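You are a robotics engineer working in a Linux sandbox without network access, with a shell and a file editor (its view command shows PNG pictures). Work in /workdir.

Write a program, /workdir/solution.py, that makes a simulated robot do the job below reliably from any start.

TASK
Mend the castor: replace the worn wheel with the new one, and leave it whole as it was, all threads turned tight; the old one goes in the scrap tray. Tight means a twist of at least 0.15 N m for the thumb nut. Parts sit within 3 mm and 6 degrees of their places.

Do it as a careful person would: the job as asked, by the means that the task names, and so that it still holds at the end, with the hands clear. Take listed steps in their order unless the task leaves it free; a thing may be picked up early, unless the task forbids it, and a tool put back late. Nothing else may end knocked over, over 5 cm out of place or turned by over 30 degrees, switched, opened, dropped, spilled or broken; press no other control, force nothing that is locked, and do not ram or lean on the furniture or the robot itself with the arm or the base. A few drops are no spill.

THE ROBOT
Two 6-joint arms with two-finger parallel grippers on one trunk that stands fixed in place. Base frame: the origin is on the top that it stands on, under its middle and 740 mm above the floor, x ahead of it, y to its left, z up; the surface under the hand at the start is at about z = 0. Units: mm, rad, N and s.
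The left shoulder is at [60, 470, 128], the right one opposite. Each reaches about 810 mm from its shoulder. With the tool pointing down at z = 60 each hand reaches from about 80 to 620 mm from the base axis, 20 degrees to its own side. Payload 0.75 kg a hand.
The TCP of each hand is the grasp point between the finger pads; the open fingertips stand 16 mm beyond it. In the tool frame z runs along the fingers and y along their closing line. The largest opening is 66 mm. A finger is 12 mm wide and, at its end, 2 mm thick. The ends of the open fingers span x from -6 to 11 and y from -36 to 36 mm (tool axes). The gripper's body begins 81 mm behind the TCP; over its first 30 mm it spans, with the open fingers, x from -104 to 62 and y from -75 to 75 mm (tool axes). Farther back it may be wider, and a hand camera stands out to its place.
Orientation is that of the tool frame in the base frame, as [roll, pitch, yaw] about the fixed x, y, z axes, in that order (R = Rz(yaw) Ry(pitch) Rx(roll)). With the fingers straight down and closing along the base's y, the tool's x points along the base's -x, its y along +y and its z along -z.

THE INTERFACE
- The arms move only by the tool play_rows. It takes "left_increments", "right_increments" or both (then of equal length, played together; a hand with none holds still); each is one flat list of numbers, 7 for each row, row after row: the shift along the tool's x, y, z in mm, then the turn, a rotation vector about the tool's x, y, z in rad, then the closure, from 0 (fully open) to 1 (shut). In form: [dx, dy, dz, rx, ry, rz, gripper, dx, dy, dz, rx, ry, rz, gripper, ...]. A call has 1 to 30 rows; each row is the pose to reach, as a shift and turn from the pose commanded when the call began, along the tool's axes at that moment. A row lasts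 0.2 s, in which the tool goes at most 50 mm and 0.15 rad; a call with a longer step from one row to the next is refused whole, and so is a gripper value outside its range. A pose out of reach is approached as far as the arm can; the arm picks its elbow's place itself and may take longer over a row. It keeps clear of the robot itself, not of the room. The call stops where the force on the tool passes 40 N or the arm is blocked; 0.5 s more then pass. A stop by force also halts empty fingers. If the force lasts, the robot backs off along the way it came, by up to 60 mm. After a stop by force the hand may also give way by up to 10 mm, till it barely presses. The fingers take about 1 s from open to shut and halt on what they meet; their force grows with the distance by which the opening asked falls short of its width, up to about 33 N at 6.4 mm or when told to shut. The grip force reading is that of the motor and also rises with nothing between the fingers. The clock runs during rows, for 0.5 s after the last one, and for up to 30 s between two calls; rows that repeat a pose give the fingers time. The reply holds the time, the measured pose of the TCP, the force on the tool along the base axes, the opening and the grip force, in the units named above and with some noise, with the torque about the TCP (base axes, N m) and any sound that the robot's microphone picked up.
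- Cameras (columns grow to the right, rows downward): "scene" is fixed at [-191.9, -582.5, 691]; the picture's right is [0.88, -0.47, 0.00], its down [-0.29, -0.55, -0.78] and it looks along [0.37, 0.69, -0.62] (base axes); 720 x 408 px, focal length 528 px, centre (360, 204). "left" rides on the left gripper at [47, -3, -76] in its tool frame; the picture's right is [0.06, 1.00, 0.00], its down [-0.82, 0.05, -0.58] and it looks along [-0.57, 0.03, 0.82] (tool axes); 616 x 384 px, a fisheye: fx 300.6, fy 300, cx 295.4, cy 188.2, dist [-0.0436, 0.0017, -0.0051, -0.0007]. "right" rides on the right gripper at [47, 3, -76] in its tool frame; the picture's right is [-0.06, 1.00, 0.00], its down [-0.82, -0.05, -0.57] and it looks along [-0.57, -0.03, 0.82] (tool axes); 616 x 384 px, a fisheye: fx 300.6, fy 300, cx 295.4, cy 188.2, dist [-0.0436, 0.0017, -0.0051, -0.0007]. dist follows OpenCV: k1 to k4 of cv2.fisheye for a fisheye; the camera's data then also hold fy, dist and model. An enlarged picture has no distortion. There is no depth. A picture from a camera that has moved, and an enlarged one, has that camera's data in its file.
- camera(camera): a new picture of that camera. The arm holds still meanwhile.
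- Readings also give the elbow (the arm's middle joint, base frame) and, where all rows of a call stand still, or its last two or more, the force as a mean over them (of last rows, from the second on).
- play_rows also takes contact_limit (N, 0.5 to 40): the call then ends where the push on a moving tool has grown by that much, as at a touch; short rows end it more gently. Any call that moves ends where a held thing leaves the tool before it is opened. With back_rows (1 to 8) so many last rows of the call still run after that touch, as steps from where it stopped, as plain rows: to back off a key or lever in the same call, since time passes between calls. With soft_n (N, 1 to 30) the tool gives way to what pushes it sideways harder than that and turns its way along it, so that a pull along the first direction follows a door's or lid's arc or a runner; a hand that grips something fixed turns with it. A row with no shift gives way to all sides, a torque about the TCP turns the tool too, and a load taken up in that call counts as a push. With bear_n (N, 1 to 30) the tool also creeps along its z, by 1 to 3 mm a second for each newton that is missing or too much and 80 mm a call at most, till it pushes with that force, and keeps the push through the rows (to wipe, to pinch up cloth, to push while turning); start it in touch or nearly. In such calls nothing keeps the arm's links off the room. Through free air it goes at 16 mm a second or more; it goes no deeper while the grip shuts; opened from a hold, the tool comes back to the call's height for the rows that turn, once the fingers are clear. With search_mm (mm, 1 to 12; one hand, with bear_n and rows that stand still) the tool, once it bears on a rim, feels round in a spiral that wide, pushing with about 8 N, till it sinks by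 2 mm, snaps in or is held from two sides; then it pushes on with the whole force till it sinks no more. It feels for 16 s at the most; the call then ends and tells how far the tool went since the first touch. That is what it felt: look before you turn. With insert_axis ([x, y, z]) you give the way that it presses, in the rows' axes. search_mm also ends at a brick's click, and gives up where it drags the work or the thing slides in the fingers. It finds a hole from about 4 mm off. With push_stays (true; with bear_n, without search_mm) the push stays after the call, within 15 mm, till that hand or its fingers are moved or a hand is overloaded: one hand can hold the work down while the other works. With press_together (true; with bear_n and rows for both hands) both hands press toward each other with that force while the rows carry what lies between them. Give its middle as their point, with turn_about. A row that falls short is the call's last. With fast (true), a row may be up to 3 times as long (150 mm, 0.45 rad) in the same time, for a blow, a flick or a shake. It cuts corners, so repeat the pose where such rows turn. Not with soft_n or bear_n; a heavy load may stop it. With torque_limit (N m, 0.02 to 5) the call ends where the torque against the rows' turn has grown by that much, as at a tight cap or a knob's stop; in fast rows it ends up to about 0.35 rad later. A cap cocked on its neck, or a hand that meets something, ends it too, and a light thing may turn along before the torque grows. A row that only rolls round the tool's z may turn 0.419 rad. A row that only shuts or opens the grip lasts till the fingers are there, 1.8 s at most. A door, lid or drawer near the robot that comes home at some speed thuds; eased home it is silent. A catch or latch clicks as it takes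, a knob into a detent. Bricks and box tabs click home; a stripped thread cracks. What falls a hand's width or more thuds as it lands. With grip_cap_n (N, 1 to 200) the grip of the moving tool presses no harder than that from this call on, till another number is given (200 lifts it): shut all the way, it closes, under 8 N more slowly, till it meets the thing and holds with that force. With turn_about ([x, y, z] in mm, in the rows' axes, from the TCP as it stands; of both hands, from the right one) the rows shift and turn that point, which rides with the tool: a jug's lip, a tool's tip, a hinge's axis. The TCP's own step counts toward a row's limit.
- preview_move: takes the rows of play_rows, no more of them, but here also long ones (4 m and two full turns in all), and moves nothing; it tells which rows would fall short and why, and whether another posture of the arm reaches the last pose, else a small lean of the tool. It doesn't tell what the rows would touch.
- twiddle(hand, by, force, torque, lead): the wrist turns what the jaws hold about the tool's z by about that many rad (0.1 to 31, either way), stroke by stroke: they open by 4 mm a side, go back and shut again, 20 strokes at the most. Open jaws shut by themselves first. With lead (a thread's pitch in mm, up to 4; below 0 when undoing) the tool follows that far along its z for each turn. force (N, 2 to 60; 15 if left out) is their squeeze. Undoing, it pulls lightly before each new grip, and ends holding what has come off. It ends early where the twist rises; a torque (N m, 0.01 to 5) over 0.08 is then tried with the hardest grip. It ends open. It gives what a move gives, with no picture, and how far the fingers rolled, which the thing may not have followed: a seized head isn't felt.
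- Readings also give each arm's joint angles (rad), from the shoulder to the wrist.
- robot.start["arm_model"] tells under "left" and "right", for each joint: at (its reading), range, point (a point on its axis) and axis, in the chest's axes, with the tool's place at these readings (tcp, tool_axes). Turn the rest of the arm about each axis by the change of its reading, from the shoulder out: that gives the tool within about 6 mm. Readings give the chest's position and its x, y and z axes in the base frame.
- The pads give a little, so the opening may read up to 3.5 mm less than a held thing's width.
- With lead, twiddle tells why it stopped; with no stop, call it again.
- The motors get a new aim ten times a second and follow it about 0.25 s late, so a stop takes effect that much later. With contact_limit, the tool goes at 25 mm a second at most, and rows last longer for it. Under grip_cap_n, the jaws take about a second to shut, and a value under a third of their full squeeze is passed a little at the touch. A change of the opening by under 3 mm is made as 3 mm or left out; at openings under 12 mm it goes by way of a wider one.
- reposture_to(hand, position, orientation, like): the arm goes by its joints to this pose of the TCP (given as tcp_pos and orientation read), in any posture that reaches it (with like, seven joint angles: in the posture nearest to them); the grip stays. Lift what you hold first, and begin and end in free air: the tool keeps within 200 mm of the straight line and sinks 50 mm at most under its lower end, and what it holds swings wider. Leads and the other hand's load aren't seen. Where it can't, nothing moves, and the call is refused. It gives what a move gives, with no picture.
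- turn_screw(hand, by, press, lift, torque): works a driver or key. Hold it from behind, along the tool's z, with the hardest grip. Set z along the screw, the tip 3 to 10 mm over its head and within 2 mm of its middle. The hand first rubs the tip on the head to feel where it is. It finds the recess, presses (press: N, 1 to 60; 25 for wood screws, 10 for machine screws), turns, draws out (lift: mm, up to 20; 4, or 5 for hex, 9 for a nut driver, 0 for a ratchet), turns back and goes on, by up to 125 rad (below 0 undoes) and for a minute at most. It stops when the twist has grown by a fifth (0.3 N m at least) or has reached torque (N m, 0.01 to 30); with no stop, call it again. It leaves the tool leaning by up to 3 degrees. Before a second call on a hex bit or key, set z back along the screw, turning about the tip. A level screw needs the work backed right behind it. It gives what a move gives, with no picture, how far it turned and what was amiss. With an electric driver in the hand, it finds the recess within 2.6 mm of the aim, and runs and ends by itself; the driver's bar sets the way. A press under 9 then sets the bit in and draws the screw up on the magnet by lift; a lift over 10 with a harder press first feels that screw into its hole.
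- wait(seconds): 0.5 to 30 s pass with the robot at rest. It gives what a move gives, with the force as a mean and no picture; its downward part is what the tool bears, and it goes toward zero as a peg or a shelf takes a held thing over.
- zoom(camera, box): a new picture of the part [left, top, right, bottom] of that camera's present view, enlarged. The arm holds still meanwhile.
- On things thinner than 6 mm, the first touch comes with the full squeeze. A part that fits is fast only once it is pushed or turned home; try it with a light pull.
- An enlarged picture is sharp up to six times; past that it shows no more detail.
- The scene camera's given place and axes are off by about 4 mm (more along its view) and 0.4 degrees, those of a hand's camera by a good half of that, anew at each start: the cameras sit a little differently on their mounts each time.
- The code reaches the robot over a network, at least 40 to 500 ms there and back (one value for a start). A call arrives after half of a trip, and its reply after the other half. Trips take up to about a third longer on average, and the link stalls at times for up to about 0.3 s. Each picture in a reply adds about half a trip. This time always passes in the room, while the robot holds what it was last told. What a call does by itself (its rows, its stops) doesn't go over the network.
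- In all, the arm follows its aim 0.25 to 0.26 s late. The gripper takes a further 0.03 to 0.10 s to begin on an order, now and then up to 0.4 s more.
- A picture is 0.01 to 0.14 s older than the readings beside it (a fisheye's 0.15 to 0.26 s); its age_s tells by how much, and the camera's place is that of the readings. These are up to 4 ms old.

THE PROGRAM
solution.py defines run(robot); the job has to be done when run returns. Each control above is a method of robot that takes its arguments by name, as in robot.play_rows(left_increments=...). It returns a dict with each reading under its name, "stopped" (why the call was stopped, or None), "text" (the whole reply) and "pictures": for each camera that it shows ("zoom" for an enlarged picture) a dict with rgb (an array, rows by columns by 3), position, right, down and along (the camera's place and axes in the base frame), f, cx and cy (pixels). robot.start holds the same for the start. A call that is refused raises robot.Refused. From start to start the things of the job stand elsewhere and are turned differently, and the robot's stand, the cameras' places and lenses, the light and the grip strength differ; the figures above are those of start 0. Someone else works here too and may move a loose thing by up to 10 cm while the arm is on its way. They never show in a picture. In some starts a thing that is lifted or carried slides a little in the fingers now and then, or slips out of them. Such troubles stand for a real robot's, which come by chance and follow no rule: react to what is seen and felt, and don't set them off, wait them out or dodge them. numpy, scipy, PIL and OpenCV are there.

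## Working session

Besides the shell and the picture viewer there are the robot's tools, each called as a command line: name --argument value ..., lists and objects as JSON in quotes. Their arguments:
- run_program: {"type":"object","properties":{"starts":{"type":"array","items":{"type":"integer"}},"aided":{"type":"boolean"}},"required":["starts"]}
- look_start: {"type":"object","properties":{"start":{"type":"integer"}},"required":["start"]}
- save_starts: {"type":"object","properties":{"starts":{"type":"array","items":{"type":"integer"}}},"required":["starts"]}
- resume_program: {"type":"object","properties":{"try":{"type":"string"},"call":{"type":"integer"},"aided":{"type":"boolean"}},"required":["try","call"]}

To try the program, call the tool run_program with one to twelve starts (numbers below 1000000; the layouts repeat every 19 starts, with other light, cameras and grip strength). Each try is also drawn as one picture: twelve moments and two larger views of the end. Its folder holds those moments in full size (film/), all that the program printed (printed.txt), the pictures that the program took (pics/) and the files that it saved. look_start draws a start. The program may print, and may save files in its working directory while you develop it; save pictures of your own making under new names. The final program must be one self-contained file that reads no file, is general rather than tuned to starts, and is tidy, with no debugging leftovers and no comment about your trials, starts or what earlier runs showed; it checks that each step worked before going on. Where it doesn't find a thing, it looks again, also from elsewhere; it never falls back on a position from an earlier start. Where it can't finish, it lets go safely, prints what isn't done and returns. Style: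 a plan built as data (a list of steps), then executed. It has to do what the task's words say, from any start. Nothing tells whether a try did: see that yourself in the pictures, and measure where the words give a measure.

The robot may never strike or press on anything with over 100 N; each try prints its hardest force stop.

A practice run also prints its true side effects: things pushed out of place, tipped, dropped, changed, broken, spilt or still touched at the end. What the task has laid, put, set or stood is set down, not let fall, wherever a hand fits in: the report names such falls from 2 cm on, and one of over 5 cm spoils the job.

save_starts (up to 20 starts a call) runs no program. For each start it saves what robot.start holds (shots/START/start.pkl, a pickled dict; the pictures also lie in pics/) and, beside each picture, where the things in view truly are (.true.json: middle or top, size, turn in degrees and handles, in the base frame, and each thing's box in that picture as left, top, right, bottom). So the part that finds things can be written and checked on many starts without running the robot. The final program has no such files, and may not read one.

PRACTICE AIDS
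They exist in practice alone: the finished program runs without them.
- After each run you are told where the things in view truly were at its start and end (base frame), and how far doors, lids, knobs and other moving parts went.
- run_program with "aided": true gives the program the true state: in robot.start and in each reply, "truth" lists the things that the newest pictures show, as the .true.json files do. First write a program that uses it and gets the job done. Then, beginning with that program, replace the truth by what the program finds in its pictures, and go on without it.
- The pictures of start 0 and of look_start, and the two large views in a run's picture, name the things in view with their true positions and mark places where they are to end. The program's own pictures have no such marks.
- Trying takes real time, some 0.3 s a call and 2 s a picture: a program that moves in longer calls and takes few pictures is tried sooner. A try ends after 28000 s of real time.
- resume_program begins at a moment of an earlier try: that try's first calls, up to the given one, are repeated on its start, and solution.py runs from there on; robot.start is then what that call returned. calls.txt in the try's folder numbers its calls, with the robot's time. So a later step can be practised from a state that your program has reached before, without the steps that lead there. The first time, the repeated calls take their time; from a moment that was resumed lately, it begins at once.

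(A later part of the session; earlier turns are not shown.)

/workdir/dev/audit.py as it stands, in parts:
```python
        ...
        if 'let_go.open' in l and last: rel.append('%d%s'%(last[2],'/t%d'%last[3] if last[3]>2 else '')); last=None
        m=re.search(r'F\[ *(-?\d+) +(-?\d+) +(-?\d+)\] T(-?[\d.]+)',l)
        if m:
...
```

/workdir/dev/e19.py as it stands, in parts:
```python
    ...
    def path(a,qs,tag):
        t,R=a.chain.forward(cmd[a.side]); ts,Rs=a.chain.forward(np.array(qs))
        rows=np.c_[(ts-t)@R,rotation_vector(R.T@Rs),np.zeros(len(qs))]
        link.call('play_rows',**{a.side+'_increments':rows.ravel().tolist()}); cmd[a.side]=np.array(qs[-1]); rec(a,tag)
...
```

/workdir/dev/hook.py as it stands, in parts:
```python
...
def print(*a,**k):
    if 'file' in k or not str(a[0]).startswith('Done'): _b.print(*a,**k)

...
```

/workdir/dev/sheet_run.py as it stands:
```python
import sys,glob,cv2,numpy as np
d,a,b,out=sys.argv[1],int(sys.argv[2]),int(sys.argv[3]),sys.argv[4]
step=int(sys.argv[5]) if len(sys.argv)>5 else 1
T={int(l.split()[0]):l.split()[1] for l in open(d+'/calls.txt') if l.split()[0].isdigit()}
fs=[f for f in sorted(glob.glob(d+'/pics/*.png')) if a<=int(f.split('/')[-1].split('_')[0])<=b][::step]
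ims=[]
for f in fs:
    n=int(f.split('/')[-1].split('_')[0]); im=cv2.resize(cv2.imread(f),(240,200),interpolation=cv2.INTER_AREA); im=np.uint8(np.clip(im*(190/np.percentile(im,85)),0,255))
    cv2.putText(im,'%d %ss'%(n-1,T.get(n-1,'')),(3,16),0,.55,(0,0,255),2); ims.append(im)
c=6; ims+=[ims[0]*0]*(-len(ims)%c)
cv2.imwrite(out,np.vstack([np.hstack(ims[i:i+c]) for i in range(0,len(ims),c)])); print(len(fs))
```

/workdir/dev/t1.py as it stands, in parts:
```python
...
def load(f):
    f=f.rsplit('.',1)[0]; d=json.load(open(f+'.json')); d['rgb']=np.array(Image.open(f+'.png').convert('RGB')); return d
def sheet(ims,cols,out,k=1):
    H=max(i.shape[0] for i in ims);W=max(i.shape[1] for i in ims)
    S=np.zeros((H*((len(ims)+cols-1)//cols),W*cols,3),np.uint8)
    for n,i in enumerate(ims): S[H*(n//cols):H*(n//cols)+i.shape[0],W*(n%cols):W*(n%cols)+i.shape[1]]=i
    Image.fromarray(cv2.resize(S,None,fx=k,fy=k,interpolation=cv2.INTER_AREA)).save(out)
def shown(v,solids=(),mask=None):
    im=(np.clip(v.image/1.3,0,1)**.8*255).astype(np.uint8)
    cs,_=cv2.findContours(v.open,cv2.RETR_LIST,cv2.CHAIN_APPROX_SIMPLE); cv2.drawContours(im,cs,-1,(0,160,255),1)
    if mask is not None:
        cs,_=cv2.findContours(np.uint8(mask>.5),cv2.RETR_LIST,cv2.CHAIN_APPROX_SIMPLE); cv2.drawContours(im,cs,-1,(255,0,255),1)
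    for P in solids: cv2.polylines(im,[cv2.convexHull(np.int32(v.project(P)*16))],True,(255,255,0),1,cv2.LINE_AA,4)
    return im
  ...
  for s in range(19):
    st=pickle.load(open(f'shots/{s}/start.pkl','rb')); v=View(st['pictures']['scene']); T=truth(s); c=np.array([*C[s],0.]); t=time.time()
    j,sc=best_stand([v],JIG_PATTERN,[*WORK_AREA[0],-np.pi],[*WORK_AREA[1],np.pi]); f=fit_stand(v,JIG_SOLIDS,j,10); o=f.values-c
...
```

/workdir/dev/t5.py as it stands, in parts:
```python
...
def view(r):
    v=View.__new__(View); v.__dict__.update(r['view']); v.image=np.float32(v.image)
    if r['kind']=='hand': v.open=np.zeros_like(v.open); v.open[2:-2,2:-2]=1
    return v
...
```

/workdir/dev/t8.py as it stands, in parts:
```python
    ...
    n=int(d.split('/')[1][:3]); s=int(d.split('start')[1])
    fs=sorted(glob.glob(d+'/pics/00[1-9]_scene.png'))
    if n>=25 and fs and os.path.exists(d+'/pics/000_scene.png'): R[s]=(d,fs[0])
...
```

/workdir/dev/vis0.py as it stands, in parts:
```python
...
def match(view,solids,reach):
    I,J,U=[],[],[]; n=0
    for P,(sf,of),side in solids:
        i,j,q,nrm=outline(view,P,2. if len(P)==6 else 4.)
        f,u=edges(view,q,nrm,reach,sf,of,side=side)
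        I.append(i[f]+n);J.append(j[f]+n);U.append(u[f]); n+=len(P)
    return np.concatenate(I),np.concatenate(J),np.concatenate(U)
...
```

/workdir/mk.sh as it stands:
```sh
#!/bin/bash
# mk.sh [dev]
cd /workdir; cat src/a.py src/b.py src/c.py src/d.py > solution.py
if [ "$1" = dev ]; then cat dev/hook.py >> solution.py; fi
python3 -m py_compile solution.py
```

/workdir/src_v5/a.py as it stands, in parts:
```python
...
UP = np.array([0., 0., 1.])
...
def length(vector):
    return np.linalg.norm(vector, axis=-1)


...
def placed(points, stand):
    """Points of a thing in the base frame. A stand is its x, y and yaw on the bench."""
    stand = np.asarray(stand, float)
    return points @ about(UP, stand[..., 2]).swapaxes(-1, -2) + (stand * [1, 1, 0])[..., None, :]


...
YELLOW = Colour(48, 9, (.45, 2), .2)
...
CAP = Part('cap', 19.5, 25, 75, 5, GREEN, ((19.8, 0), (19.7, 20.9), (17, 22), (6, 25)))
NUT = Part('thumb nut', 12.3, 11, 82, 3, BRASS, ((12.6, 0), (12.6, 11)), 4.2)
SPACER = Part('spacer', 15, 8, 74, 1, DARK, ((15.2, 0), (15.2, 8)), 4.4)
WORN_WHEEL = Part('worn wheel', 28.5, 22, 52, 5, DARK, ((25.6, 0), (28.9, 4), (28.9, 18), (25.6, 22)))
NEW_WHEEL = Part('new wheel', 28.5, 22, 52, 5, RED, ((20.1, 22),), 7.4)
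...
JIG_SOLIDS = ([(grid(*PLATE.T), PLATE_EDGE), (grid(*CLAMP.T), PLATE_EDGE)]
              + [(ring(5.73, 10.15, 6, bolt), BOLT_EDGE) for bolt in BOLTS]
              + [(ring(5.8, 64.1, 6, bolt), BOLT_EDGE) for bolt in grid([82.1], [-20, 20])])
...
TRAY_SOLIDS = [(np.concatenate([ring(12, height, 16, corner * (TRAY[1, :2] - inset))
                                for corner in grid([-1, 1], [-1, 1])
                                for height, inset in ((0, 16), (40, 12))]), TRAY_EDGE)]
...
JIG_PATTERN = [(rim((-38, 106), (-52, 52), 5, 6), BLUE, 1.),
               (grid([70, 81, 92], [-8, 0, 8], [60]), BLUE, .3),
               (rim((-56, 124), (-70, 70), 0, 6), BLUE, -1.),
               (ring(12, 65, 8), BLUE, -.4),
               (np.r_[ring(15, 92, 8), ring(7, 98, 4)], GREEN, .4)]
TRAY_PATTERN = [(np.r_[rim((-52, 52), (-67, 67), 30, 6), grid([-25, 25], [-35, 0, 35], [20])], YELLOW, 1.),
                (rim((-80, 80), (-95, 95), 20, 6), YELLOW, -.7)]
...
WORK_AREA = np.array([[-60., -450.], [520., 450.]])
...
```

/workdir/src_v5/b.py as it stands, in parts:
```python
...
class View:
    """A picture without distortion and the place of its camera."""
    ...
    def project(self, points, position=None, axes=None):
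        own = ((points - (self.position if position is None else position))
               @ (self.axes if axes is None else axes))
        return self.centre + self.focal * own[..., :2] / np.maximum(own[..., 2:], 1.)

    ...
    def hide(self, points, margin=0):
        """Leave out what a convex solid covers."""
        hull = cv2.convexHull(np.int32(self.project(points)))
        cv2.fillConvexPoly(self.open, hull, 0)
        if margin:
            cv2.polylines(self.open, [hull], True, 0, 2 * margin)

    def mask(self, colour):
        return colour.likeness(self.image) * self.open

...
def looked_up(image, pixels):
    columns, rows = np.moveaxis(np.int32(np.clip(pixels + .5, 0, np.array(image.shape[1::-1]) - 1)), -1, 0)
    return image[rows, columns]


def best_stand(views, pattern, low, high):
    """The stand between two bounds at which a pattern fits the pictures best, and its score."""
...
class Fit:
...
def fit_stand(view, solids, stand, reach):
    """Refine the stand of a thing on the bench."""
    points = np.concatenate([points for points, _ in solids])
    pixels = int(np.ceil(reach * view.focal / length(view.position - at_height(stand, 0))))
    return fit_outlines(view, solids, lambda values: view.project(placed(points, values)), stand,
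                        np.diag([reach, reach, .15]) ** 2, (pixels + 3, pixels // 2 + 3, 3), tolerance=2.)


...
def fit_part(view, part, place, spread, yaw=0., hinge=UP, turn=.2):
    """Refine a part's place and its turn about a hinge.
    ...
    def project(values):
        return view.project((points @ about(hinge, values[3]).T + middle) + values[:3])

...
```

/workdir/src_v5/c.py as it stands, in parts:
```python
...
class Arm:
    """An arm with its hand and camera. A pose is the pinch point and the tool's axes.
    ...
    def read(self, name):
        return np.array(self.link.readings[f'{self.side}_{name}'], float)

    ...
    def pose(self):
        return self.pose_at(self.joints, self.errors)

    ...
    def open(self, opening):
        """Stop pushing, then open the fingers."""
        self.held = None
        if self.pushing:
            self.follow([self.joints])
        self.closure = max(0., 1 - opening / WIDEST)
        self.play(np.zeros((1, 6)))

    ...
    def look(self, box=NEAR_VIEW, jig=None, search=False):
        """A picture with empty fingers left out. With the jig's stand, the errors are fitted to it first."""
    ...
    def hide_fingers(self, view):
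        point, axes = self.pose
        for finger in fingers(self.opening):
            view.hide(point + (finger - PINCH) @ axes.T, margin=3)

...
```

View /workdir/v/s516.png

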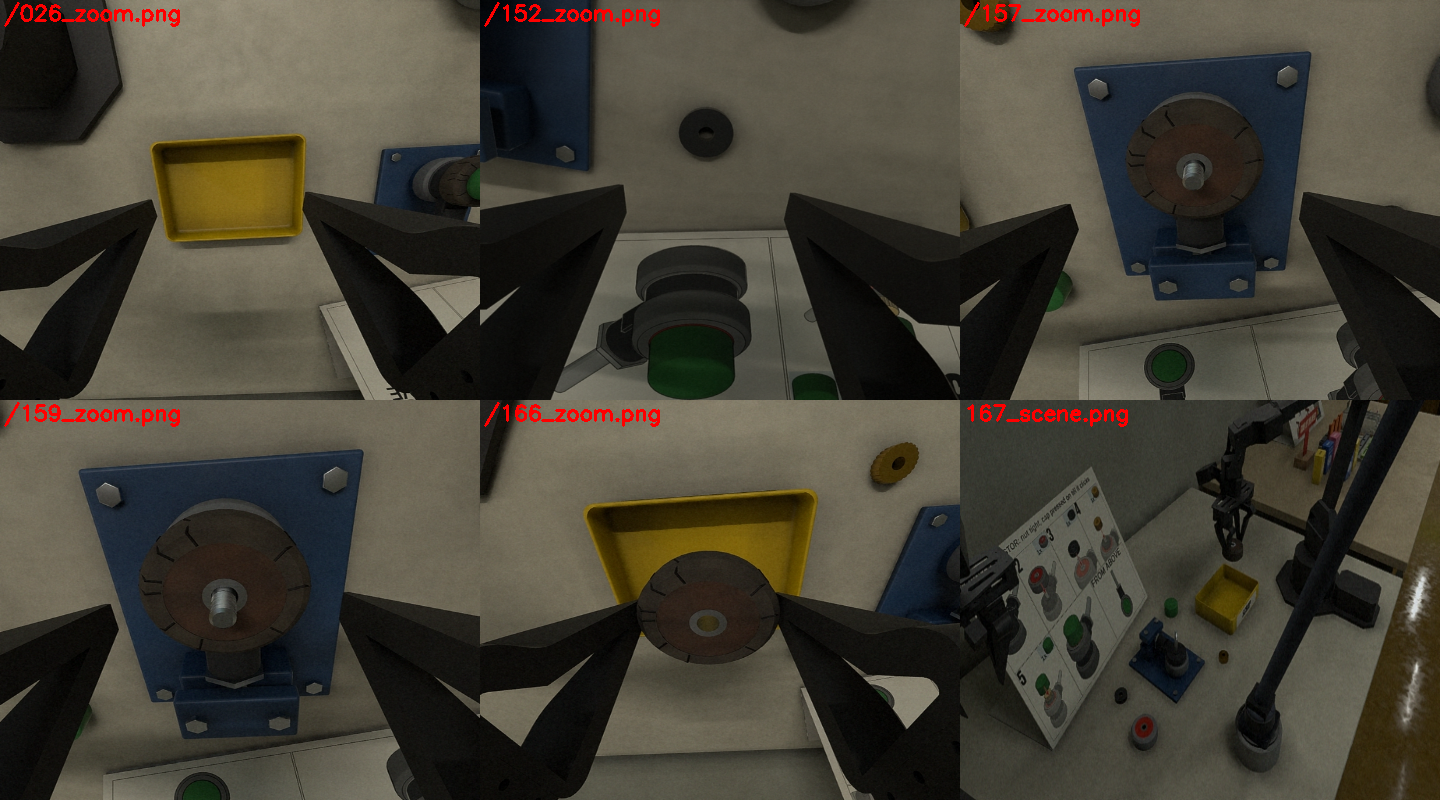

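```bash
cd /workdir && cat > dev/t11.py <<'E'
__name__='x'; exec(open('dev/t1.py').read())
ims=[]
for f in ('026','166'):
    v=View(load(f'runs/052_start516/pics/{f}_zoom.png'))
    s,sc=best_stand([v],TRAY_PATTERN,[140,-360,-.3],[340,-160,.3]); g=fit_stand(v,TRAY_SOLIDS,s,25); print(s,sc,g.values,g.support)
    im=shown(v,[placed(TRAY_SOLIDS[0][0],g.values)],v.mask(YELLOW))
    hsv=cv2.cvtColor(v.image,cv2.COLOR_RGB2HSV)
    for P,c,w in TRAY_PATTERN:
        for p in v.project(placed(P,g.values)):
            cv2.circle(im,tuple(np.int32(p).tolist()),3,(0,255,0) if w>0 else (255,0,0),-1)
    if f=='166':
        for p in v.project(placed(TRAY_PATTERN[0][0],g.values)): print(p.round(),looked_up(hsv,p).round(2),end='; ')
    ims.append(im)
sheet(ims,2,'v/t516.png',.8)
E
python3 dev/t11.py
```

```text
[ 244.98 -276.03   -0.04] 1.0 [ 243.21 -274.38   -0.06] 1.0
[ 239.25 -270.5    -0.02] 0.6538461446762085 [ 243.82 -270.68   -0.05] 0.5321888412017167
[160. 186.] [44.81  0.94  0.29]; [401. 166.] [44.78  0.83  0.4 ]; [172. 226.] [44.82  0.99  0.5 ]; [396. 209.] [47.76  0.8   0.86]; [182. 261.] [45.57  0.99  0.55]; [392. 246.] [47.94  0.84  0.89]; [191. 292.] [44.59  0.99  0.53]; [389. 279.] [48.3   0.85  0.89]; [199. 319.] [22.16  0.35  0.06]; [385. 308.] [41.54  0.34  0.03]; [206. 343.] [38.52  0.07  0.17]; [382. 334.] [351.48   0.14   0.17]; [207. 182.] [46.2   0.95  0.35]; [254. 179.] [46.74  0.95  0.48]; [302. 175.] [48.03  0.98  0.48]; [351. 171.] [46.93  0.94  0.47]; [240. 342.] [18.13  0.28  0.34]; [275. 340.] [225.05   0.14   0.66]; [310. 338.] [221.89   0.13   0.56]; [346. 336.] [14.56  0.27  0.32]; [229. 230.] [47.76  0.85  1.04]; [284. 226.] [48.84  0.89  1.12]; [339. 222.] [48.11  0.88  1.15]; [243. 303.] [16.42  0.28  0.37]; [290. 300.] [15.24  0.33  0.42]; [338.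 297.] [12.49  0.3   0.42]; 
```

View /workdir/v/t516.png

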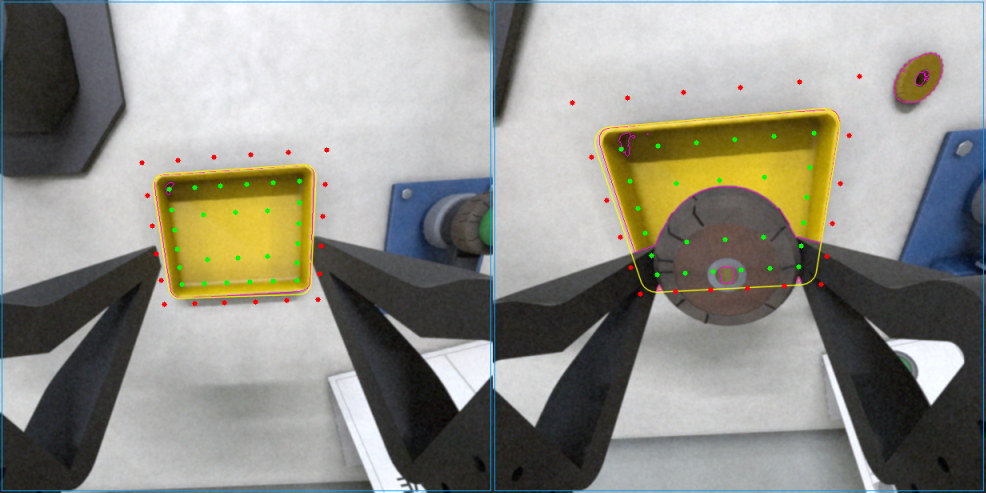

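```bash
cd /workdir && cat > dev/exp_agree.py <<'E'

_oag=agreement
def agreement(view,pattern,stand):
    r=_oag(view,pattern,stand); J=_J[0]
    s,sc=best_stand([view],pattern,stand-[36,36,.13],stand+[36,36,.13]); f=fit_stand(view,TRAY_SOLIDS,stand,25)
    print('agreement %.2f'%r,'believed',((stand-J.bench.jig+[0,240,0])*[1,1,57]).round(),'fit',((f.values-stand)*[1,1,57]).round(),'%.2f'%f.support)
    im=(np.clip(view.image/1.3,0,1)**.8*255).astype(np.uint8); cv2.drawContours(im,cv2.findContours(view.open,cv2.RETR_LIST,cv2.CHAIN_APPROX_SIMPLE)[0],-1,(0,160,255),1)
    for P,c,w in pattern:
        for p in view.project(placed(P,stand)): cv2.circle(im,tuple(np.int32(p).tolist()),3,(0,255,0) if w>0 else (255,0,0),-1)
    cv2.imwrite('g%03d.jpg'%_N[0],im[...,::-1]); _pickle.dump((view.position,view.axes,view.open,stand),open('g%03d.pkl'%_N[0],'wb'))
    return r
E
./mk.sh dev && cat dev/exp_agree.py >> solution.py; python3 -m py_compile solution.py
```

```text
(no output)
```

run_program --starts '[516,519]' --aided true

```text
start 516: the program ran to its end; ended at 608 s after 341 calls; force stops 0; side effects: none; picture: runs/053_start516/film.png
truly, at the start (base frame, mm): new wheel middle [212.0, 132.0, 11.0], turned -49.0 degrees; hub cap middle [240.0, -20.0, 87.0], turned -90.0 degrees; worn wheel middle [240.0, -20.0, 63.0], turned -90.0 degrees; scrap tray top [240.0, -260.0, 4.0], turned -90.0 degrees; leaflet middle [497.0, 86.0, 133.0], turned -77.0 degrees; scrap tray middle [240.0, -260.0, 20.0], turned -90.0 degrees
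truly, at the end (base frame, mm): new wheel middle [240.0, -19.0, 63.0], turned -47.0 degrees; hub cap middle [240.0, -20.0, 87.0], turned -89.0 degrees; worn wheel middle [239.0, -258.0, 15.0], turned -90.0 degrees; scrap tray top [240.0, -260.0, 4.0], turned -90.0 degrees; scrap tray middle [240.0, -260.0, 20.0], turned -90.0 degrees
agreement 0.96 believed [ 4.  1. -0.] fit [ 3. -3.  0.] 0.98
Setback (fit the new wheel): the new wheel is not where it was expected
The thumb nut has taken a twist of 0.32 N m
calls 341 robot time 607.5 real 340

start 519: the program ran to its end; ended at 977 s after 436 calls; force stops 0; side effects: none; picture: runs/053_start519/film.png
truly, at the start (base frame, mm): new wheel middle [124.0, 211.0, 11.0], turned 132.0 degrees; hub cap middle [140.0, 30.0, 87.0], turned -90.0 degrees; worn wheel middle [140.0, 30.0, 63.0], turned -90.0 degrees; scrap tray top [140.0, -210.0, 4.0], turned -90.0 degrees; leaflet middle [444.0, 54.0, 133.0], turned -84.0 degrees; scrap tray middle [140.0, -210.0, 20.0], turned -90.0 degrees
truly, at the end (base frame, mm): new wheel middle [140.0, 30.0, 63.0], turned 132.0 degrees; hub cap middle [140.0, 30.0, 87.0], turned -90.0 degrees; worn wheel middle [143.0, -210.0, 15.0], turned -90.0 degrees; scrap tray top [140.0, -210.0, 4.0], turned -90.0 degrees; scrap tray middle [140.0, -210.0, 20.0], turned -90.0 degrees
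agreement 0.96 believed [ 2.  1. -0.] fit [-3. -1.  0.] 0.88
The thumb nut has taken a twist of 0.42 N m
calls 436 robot time 976.9 real 554
```

```bash
cd /workdir && ls runs/053_start516/g*; grep -n -E "align|fit worn" runs/053_start516/log.txt | head -24 | cut -c1-200; cat > dev/t12.py <<'E'
__name__='x'; exec(open('dev/t1.py').read())
pos,axes,op,stand=pickle.load(open(glob.glob('runs/053_start516/g*.pkl')[0],'rb'))
ims=[cv2.imread(glob.glob('runs/053_start516/g*.jpg')[0])[...,::-1]]
for f in ('166','169','187'):
    v=View(load(f'runs/052_start516/pics/{f}_zoom.png')); print(v.position,pos)
    s,sc=best_stand([v],TRAY_PATTERN,[140,-360,-.3],[340,-160,.3]); v.open=op; g=fit_stand(v,TRAY_SOLIDS,s,25); print(g.values,g.support,agreement(v,TRAY_PATTERN,g.values),[round(agreement(v,TRAY_PATTERN,g.values+d),2) for d in ([8,0,0],[-8,0,0],[0,8,0],[0,-8,0],[14,0,0],[-14,0,0],[0,14,0],[0,-14,0])])
    ims.append(shown(v,[placed(TRAY_SOLIDS[0][0],g.values)]))
sheet(ims,4,'v/t516.png',.6)
E
python3 dev/t12.py
```

```text
runs/053_start516/g133.jpg
runs/053_start516/g133.pkl
12:     align [ 5.2 -1.5 -4.2] sup 0.66 [ 0.3  0.2  0.4 -1.4  1.6 -2.1 -0.1 -0.2  0.1] [-3.5  1.5 -0.5  5.4 -8.9  0.2]
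15:     align [-0.1 -0.1 -0.2] sup 0.64 [ 0.3  0.2  0.4 -1.4  1.6 -2.1 -0.1 -0.2  0.1] [-3.6  1.2 -0.8  5.4 -8.9  0.2]
18:     align [ 0.3 -0.6  0.4] sup 0.57
23:     align [-2.2 -4.8 -1.2] sup 0.82 [ 0.3  0.1  0.1  1.4 -0.6 -3.4 -0.1 -0.1 -0.1] [ 0.   1.5 -1.8  4.5 -9.5 -0.3]
26:     align [-0.3  0.   0.1] sup 0.82 [ 0.3  0.1  0.1  1.5 -0.6 -3.5 -0.2 -0.1 -0. ] [-0.3  1.5 -1.7  4.5 -9.5 -0.3]
29:     align [0.1 0.1 0.1] sup 0.79
39:     align [-0.2 -0.1  0.2] sup 0.74
42:     align [0.  0.2 0. ] sup 0.74
62:     align [ 0.5  1.1 -0.3] sup 0.56
126:     align [-0.5  1.1 -0. ] sup 0.59
129:     align [-0.3  0.1 -0.2] sup 0.60
151:     align [-0.2 -1.2  0.1] sup 0.79
154:     align [-0.1  0.3 -0.1] sup 0.75
166:     fit worn wheel from [   2.3 -238.8  126.2] to [   2.1 -238.9  125.4] tilt -0.5 sup 1.00 [((-4), (-238), 125, 1)]
173:     fit worn wheel from [   3.5 -239.1    4. ] to [   5.2 -238.7    3.9] tilt 0.1 sup 1.00 [((-1), (-238), 4, 0)]
203:     align [ 0.1 -0.2 -0. ] sup 0.48
208:     align [ 0.  -0.2 -0.1] sup 0.63
220:     align [-0.1  0.9  0.4] sup 0.74
226:     align [-0.2  0.  -0.4] sup 0.67
243:     align [0. 0. 0.] sup 0.67
248:     align [-0.   0.1  0.2] sup 0.65
259:     align [ 0.1 -0.   0.1] sup 0.62
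265:     align [-0.1 -0.  -0.2] sup 0.61
283:     align [ 0.1 -0.   0.1] sup 0.64
[ 181.7 -254.7  225.2] [ 197.6  -262.94  226.42]
[ 243.83 -270.68   -0.05] 0.7357449417535254 1.0 [np.float64(1.0), np.float64(1.0), np.float64(0.96), np.float64(0.92), np.float64(1.0), np.float64(0.79), np.float64(0.88), np.float64(0.88)]
[ 177.9 -255.6  222.4] [ 197.6  -262.94  226.42]
[ 244.1  -271.     -0.05] 0.7204968944099379 1.0 [np.float64(1.0), np.float64(1.0), np.float64(1.0), np.float64(0.88), np.float64(1.0), np.float64(0.78), np.float64(0.88), np.float64(0.88)]
[ 177.8 -256.1  223.4] [ 197.6  -262.94  226.42]
[ 244.1  -270.97   -0.05] 0.7391304347826086 1.0 [np.float64(1.0), np.float64(1.0), np.float64(0.96), np.float64(0.88), np.float64(1.0), np.float64(0.78), np.float64(0.88), np.float64(0.88)]
```

View /workdir/v/t516.png

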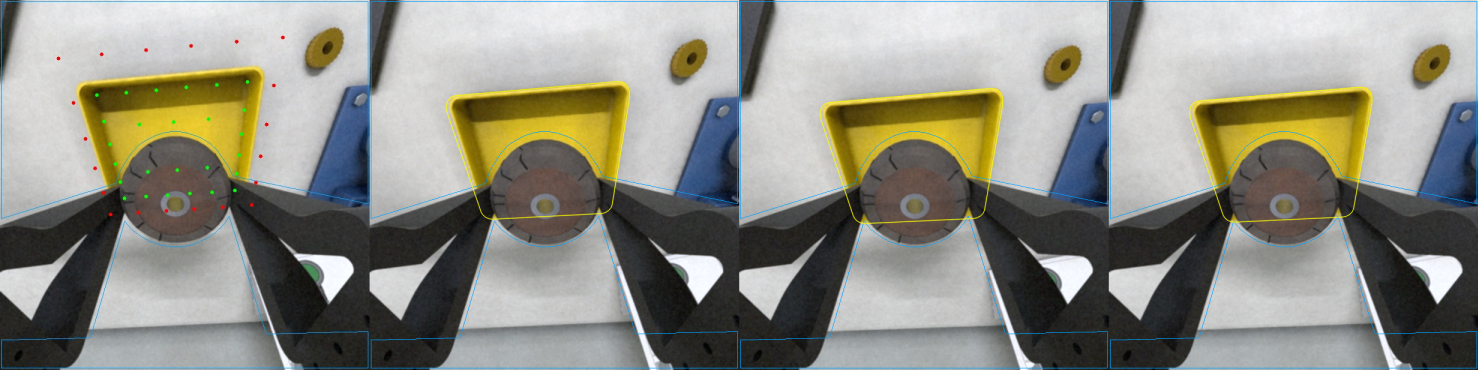

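save_starts --starts '[516]'

```text
shots/516: start.pkl, pics/000_scene.true.json, pics/000_right.true.json, pics/000_left.true.json
```

```bash
cd /workdir && cat > dev/t13.py <<'E'
__name__='x'; exec(open('dev/t1.py').read())
st=pickle.load(open('shots/516/start.pkl','rb')); D='runs/052_start516/pics/'
def tcp_of(side,P):
    p0=st['pictures'][side]; A0=np.array([p0['right'],p0['down'],p0['along']]).T; R0=Rotation.from_euler('xyz',st[side+'_orientation']).as_matrix()
    off=R0.T@(np.array(p0['position'])-st[side+'_tcp_pos']); turn=R0.T@A0
    return off,turn
for f in sorted(glob.glob(D+'*zoom.json')):
    P=json.load(open(f)); A=np.array([P['right'],P['down'],P['along']]).T
    print(f[-13:-10],np.array(P['position']).round(),np.array(P['along']),round(P['f']),round(P['cx']),round(P['cy']))
E
python3 dev/t13.py | head -30; python3 dev/sheet_run.py runs/052_start516 8 165 v/s516.png
```

```text
010 [242. -63. 266.] [-0.01  0.47 -0.88] 455 296 402
012 [239. -54. 267.] [-0.03  0.4  -0.92] 455 296 402
014 [240. -56. 234.] [-0.04  0.41 -0.91] 455 296 402
018 [194. -24. 267.] [ 0.57 -0.04 -0.82] 455 296 402
021 [196. -16. 252.] [ 0.58 -0.09 -0.81] 455 296 402
023 [195. -15. 223.] [ 0.59 -0.08 -0.8 ] 455 296 402
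026 [ 218. -258.  296.] [ 0.31 -0.08 -0.95] 299 296 365
030 [194. -15. 218.] [ 0.59 -0.09 -0.81] 455 296 402
032 [194. -16. 207.] [ 0.59 -0.08 -0.81] 455 296 402
042 [ 318. -144.  222.] [ 0.58 -0.08 -0.81] 455 296 402
050 [ 317. -143.  221.] [ 0.58 -0.08 -0.81] 455 296 402
054 [251.  22. 222.] [-0.11 -0.58 -0.81] 455 296 402
123 [ 118. -115.  224.] [ 0.58 -0.08 -0.81] 455 296 402
130 [ 119. -115.  222.] [ 0.57 -0.09 -0.82] 455 296 402
135 [192. -28. 214.] [ 0.56  0.04 -0.83] 455 296 402
138 [190. -29. 194.] [ 0.56  0.02 -0.83] 455 296 402
145 [266.  90. 227.] [ 0.55  0.1  -0.83] 455 296 402
152 [265.  90. 222.] [ 0.56  0.11 -0.82] 455 296 402
157 [197. -15. 218.] [ 0.58 -0.11 -0.81] 455 296 402
159 [196. -14. 182.] [ 0.58 -0.09 -0.81] 455 296 402
166 [ 182. -255.  225.] [ 0.58 -0.08 -0.81] 299 296 365
169 [ 178. -256.  222.] [ 0.57 -0.09 -0.81] 299 296 365
172 [ 177. -256.  222.] [ 0.58 -0.09 -0.81] 299 296 365
175 [ 178. -254.  221.] [ 0.57 -0.09 -0.82] 299 296 365
178 [ 179. -256.  224.] [ 0.58 -0.09 -0.81] 299 296 365
181 [ 177. -254.  222.] [ 0.57 -0.09 -0.81] 299 296 365
184 [ 178. -255.  221.] [ 0.57 -0.1  -0.81] 299 296 365
187 [ 178. -256.  223.] [ 0.58 -0.09 -0.81] 299 296 365
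189 [ 183. -190.  220.] [ 0.58 -0.09 -0.81] 455 296 402
195 [ 301. -273.  220.] [ 0.56 -0.09 -0.82] 455 296 402
20
```

View /workdir/v/s516.png

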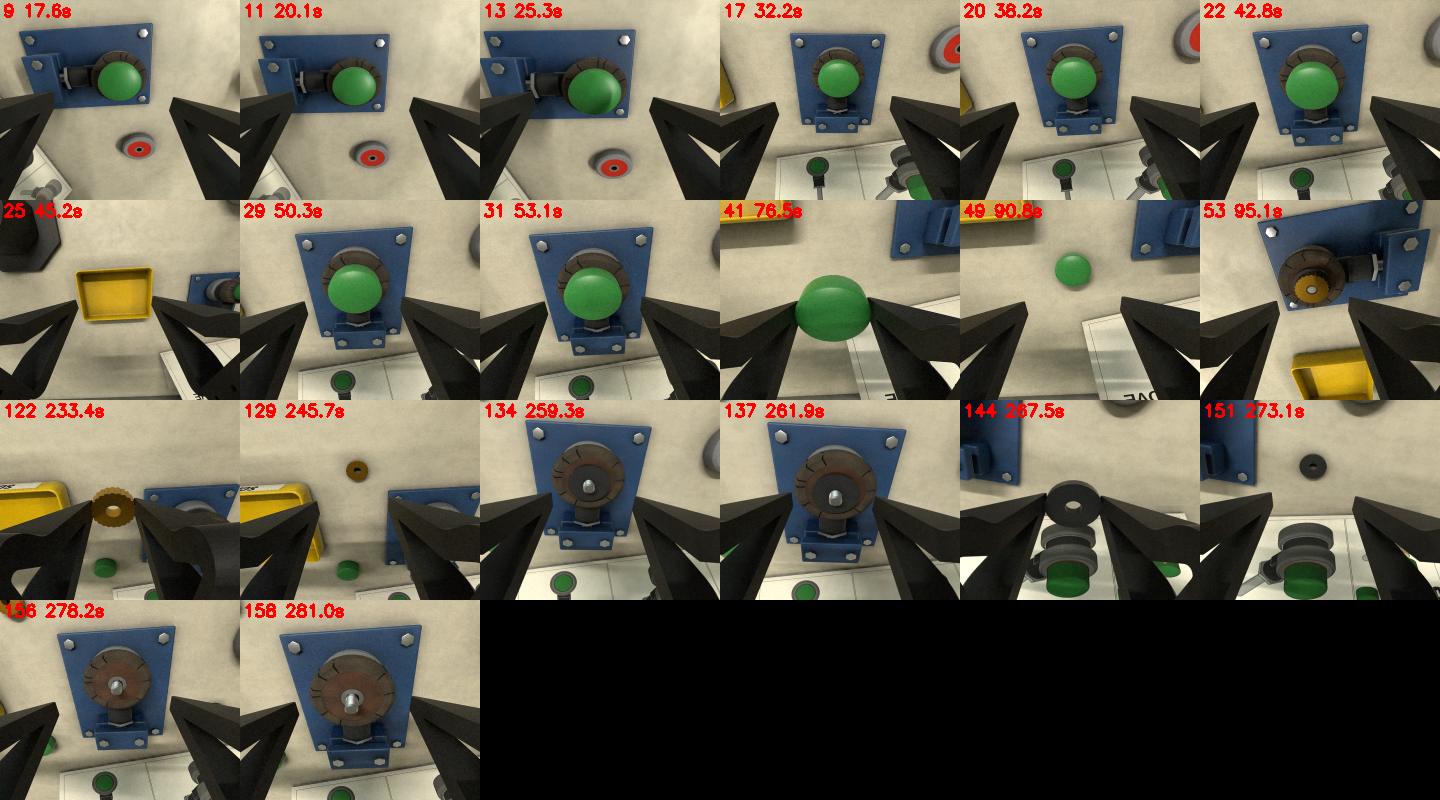

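```bash
cd /workdir && cat > dev/t13.py <<'E'
__name__='x'; exec(open('dev/t1.py').read())
st=pickle.load(open('shots/516/start.pkl','rb'))
class R: start=st
class FL:
    robot=R; readings=dict(st)
    def call(s,name,**k): return {'pictures':{'zoom':s.P}}
def setpic(L,D,side,n,opening):
    p0=st['pictures'][side]; A0=np.array([p0['right'],p0['down'],p0['along']]).T; R0=Rotation.from_euler('xyz',st[side+'_orientation']).as_matrix()
    off=R0.T@(np.array(p0['position'])-st[side+'_tcp_pos']); turn=R0.T@A0
    P=load(D+'%03d_zoom.png'%n); A=np.array([P['right'],P['down'],P['along']]).T; Rm=Rotation.from_matrix(A@turn.T)
    L.P=P; L.readings.update({side+'_tcp_pos':np.array(P['position'])-Rm.as_matrix()@off,side+'_orientation':Rm.as_euler('xyz'),side+'_gripper_width':opening})
for D in ('runs/052_start516/pics/','runs/053_start516/pics/'):
    for k in (4,5,6,7):
        v=View(load(D+'00%d_scene.png'%k)); j,sc=best_stand([v],JIG_PATTERN,[*WORK_AREA[0],-np.pi],[*WORK_AREA[1],np.pi]); f=fit_stand(v,JIG_SOLIDS,j,12); print(D[5:8],k,j*[1,1,57],'%.2f'%sc,f.values*[1,1,57],'%.2f'%f.support)
D='runs/052_start516/pics/'
v=View(load(D+'004_scene.png')); j,sc=best_stand([v],JIG_PATTERN,[*WORK_AREA[0],-np.pi],[*WORK_AREA[1],np.pi]); jig=fit_stand(v,JIG_SOLIDS,j,12).values
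L=FL(); A=Arm(L,'right')
def tray(n):
    setpic(L,D,'right',n,66); w=A.look(Arm.WIDE_VIEW); s,sc=best_stand([w],TRAY_PATTERN,[140,-360,-.3],[340,-160,.3]); return (fit_stand(w,TRAY_SOLIDS,s,20).values-jig+[0,240,0])*[1,1,57]
for n,op,search in ((18,66,1),(21,66,1),(23,66,0),(30,55,0),(32,55,0),(54,40.6,0),(157,66,0),(159,66,0)):
    setpic(L,D,'right',n,op); A.look(jig=jig,search=bool(search)); print(n,np.degrees(A.errors[:6]).round(1),A.errors[12:].round(1),'tray',tray(26).round(),tray(166).round())
E
python3 dev/t13.py; grep -E "^jig" runs/053_start516/log.txt
```

```text
052 4 [240.   -26.55   0.57] 1.39 [240.66 -27.45   0.28] 0.46
052 5 [240.   -26.55   0.57] 1.39 [240.75 -27.4    0.3 ] 0.42
052 6 [240.   -26.67   0.42] 1.40 [240.69 -27.44   0.21] 0.43
052 7 [240.62 -27.08   1.05] 1.39 [240.66 -27.46   0.23] 0.41
053 4 [240.   -26.55   0.57] 1.39 [240.66 -27.45   0.28] 0.46
053 5 [240.   -26.55   0.57] 1.39 [240.75 -27.4    0.3 ] 0.42
053 6 [240.   -26.67   0.42] 1.40 [240.66 -27.44   0.19] 0.44
053 7 [240.62 -27.08   1.05] 1.39 [240.67 -27.46   0.24] 0.41
18 [ 0.3  0.1  0.1  1.4 -0.6 -3.5] [ 4.4 -9.4 -0.3] tray [ 3.  1. -0.] [ 3. -1.  0.]
21 [ 0.3  0.1  0.1  1.4 -0.6 -3.5] [ 4.4 -9.6 -0.3] tray [ 3.  1. -0.] [ 3. -1.  0.]
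23 [ 0.3  0.1 -0.2  1.4 -0.4 -3.5] [ 4.2 -9.5 -1.1] tray [ 3.  1. -0.] [ 3. -0.  0.]
30 [ 0.5  0.1 -0.2  1.4 -0.4 -3.3] [  5.4 -10.1  -0.9] tray [ 4.  0. -0.] [ 4. -1.  0.]
32 [ 0.5  0.2 -0.3  1.4 -0.3 -3.3] [  5.2 -10.2  -1.3] tray [ 4.  1. -0.] [ 4. -0.  0.]
54 [ 2.2  0.2 -0.   1.2 -1.  -1.7] [ 18.5 -15.5  -0.2] tray [13. -1. -0.] [12. -0.  0.]
157 [ 4.   0.2 -0.2  1.2 -0.8  0.2] [ 32.5 -21.6  -0.5] tray [19. -3. -0.] [19. -1.  0.]
159 [ 3.9  0.2 -0.4  1.2 -0.7  0.1] [ 31.9 -21.3  -1.1] tray [20. -3. -0.] [19. -1.  0.]
jig [240.7 -27.4   0. ] tray [ 239.6 -266.7    0. ] leaflet [408.7  56.6   0.2] new [210.9 126.1  -0. ]
```

save_starts --starts '[119,120,121,122,123,124,125,126,127,128,129,130,131,132,135,136,205,208,519]'

```text
shots/119: start.pkl, pics/000_scene.true.json, pics/000_right.true.json, pics/000_left.true.json
shots/120: start.pkl, pics/000_scene.true.json, pics/000_right.true.json, pics/000_left.true.json
shots/121: start.pkl, pics/000_scene.true.json, pics/000_right.true.json, pics/000_left.true.json
shots/122: start.pkl, pics/000_scene.true.json, pics/000_right.true.json, pics/000_left.true.json
shots/123: start.pkl, pics/000_scene.true.json, pics/000_right.true.json, pics/000_left.true.json
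shots/124: start.pkl, pics/000_scene.true.json, pics/000_right.true.json, pics/000_left.true.json
shots/125: start.pkl, pics/000_scene.true.json, pics/000_right.true.json, pics/000_left.true.json
shots/126: start.pkl, pics/000_scene.true.json, pics/000_right.true.json, pics/000_left.true.json
shots/127: start.pkl, pics/000_scene.true.json, pics/000_right.true.json, pics/000_left.true.json
shots/128: start.pkl, pics/000_scene.true.json, pics/000_right.true.json, pics/000_left.true.json
shots/129: start.pkl, pics/000_scene.true.json, pics/000_right.true.json, pics/000_left.true.json
shots/130: start.pkl, pics/000_scene.true.json, pics/000_right.true.json, pics/000_left.true.json
shots/131: start.pkl, pics/000_scene.true.json, pics/000_right.true.json, pics/000_left.true.json
shots/132: start.pkl, pics/000_scene.true.json, pics/000_right.true.json, pics/000_left.true.json
shots/135: start.pkl, pics/000_scene.true.json, pics/000_right.true.json, pics/000_left.true.json
shots/136: start.pkl, pics/000_scene.true.json, pics/000_right.true.json, pics/000_left.true.json
shots/205: start.pkl, pics/000_scene.true.json, pics/000_right.true.json, pics/000_left.true.json
shots/208: start.pkl, pics/000_scene.true.json, pics/000_right.true.json, pics/000_left.true.json
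shots/519: start.pkl, pics/000_scene.true.json, pics/000_right.true.json, pics/000_left.true.json
```

```bash
cd /workdir && cat > dev/t14.py <<'E'
import re,sys,copy
args=sys.argv[1:]
__name__='x'; exec(open('dev/t1.py').read())
_View=View; _cache={}
def View(P):
    if P['file'] not in _cache: _cache[P['file']]=_View(P)
    v=copy.copy(_cache[P['file']]); v.open=v.open.copy(); return v
def replay(D,variants):
    s=int(D.split('start')[1]); st=pickle.load(open(f'shots/{s}/start.pkl','rb')); _cache.clear()
    class R: start=st
    class FL:
        robot=R
        def call(s,name,**k): return {'pictures':{'zoom':s.P}}
    zooms=sorted(glob.glob(D+'/pics/*_zoom.png')); lines=open(D+'/log.txt').read().split('\n'); ev=[]; z=-1
    for i,l in enumerate(lines):
        m=re.match(r'\d+ \d+s ([lr]) (\S+) .* w(\S+)',l)
        if m: side={'l':'left','r':'right'}[m.group(1)]; op=float(m.group(3)); held=' load' in l; who=m.group(2); step=step
        if l.startswith('====='): step=l
        if re.match(r'\d+ zoom',l):
            z+=1; nx=lines[i+1]
            if 'align' in nx: ev.append(('search' if nx.count('[')>1 else 'align',zooms[z],side,op,held,None))
            elif 'scrap' in step and l.endswith('zoom look.picture') and held: ev.append(('tray',zooms[z],side,op,held,None))
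            elif 'confirm' in l and 'fit ' in nx and 'sup' in nx and float(nx.split('sup ')[1][:4])>.8 and '((' in nx and 'survey' not in l:
                part=[p for p in (CAP,NUT,SPACER,WORN_WHEEL,NEW_WHEEL) if 'fit '+p.name in nx][0]; t=[float(x) for x in re.findall(r'-?[\d.]+',nx.split('[((')[1])[:3]]
                if t[2]<6: ev.append(('part',zooms[z],side,op,held,(part,np.array(t))))
    v=_View(load(sorted(glob.glob(D+'/pics/00[1-9]_scene.png'))[0])); j,sc=best_stand([v],JIG_PATTERN,[*WORK_AREA[0],-np.pi],[*WORK_AREA[1],np.pi]); jig=fit_stand(v,JIG_SOLIDS,j,12).values
    pics={e[1]:dict(load(e[1]),file=e[1]) for e in ev}; out=[]
    for var in variants:
        Arm.ERRORS=E0.copy(); Arm.DRIFT=D0.copy(); exec(var)
        L=FL(); L.readings=dict(st); arms={k:Arm(L,k) for k in ('left','right')}; inn=[]; tr=[]; pt=[]; d0=0
        for kind,f,side,op,held,x in ev:
            p0=st['pictures'][side]; A0=np.array([p0['right'],p0['down'],p0['along']]).T; R0=Rotation.from_euler('xyz',st[side+'_orientation']).as_matrix()
            off=R0.T@(np.array(p0['position'])-st[side+'_tcp_pos']); turn=R0.T@A0
            P=pics[f]; Rm=Rotation.from_matrix(np.array([P['right'],P['down'],P['along']]).T@turn.T); L.P=P
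            L.readings.update({side+'_tcp_pos':np.array(P['position'])-Rm.as_matrix()@off,side+'_orientation':Rm.as_euler('xyz'),side+'_gripper_width':op})
            A=arms[side]; A.held=CAP if held else None
            if kind in('search','align'):
                b=A.pose[0]; A.look(jig=jig,search=kind=='search'); d0=max(d0,abs(A.errors[0]))
                if kind=='align': inn.append(A.pose[0]-b)
            elif kind=='tray':
                w=A.look(); A.hide_fingers(w); p,ax=A.pose; w.hide(WORN_WHEEL.outline+p-UP*10,margin=10); t0=jig+placed(np.array([[0,-240,0.]]),jig*[0,0,1])[0]; g=fit_stand(w,TRAY_SOLIDS,t0,30); tr.append(np.r_[g.values[:2]-t0[:2],g.support])
            else:
                w=A.look(); part,t=x; t=placed(t[None],jig)[0]; g=fit_part(w,part,t,(8,8,1.5))
                if g.support>.7: pt.append(g.values[:2]-t[:2])
        out.append((np.array(inn),np.array(tr),np.array(pt),d0))
    return out
E0,D0=Arm.ERRORS.copy(),Arm.DRIFT.copy()
V=args or ['pass']
runs=[d for d in sorted(glob.glob('runs/04[013]_start*')+glob.glob('runs/053_start*')) if os.path.exists('shots/'+d.split('start')[1])] if (os:=__import__('os')) else 0
runs=runs[int(os.environ.get('K',0))::int(os.environ.get('N',1))]
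ALL=[]
for d in runs:
    o=replay(d,V); ALL.append(o)
    print(d[5:],' | '.join('d0 %.1f in %.2f tr %s pt %.0f'%(np.degrees(d0),np.sqrt((i**2).sum(1).mean()),t[0].round(1) if len(t) else None,length(p).max()) for i,t,p,d0 in o),flush=True)
pickle.dump(ALL,open('dev/t14_%s.pkl'%os.environ.get('K',0),'wb'))
E
export OMP_NUM_THREADS=1 OPENBLAS_NUM_THREADS=1; for k in 0 1; do K=$k N=2 python3 dev/t14.py 'pass' 'Arm.ERRORS[0]=.012' 'Arm.ERRORS[0]=.006' 'Arm.ERRORS[0]=.012;Arm.DRIFT[12:]=.7' > dev/t14_$k.txt 2>&1 & done; wait; cat dev/t14_[01].txt | cut -c1-220
```

```text
Traceback (most recent call last):
  File "/workdir/dev/t14.py", line 53, in <module>
    o=replay(d,V); ALL.append(o)
  File "/workdir/dev/t14.py", line 17, in replay
    if m: side={'l':'left','r':'right'}[m.group(1)]; op=float(m.group(3)); held=' load' in l; who=m.group(2); step=step
                                                        ~~~~~^^^^^^^^^^^^
ValueError: could not convert string to float: 'as'
Traceback (most recent call last):
  File "/workdir/dev/t14.py", line 53, in <module>
    o=replay(d,V); ALL.append(o)
  File "/workdir/dev/t14.py", line 17, in replay
    if m: side={'l':'left','r':'right'}[m.group(1)]; op=float(m.group(3)); held=' load' in l; who=m.group(2); step=step
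                                                        ~~~~~^^^^^^^^^^^^
ValueError: could not convert string to float: 'as'
```

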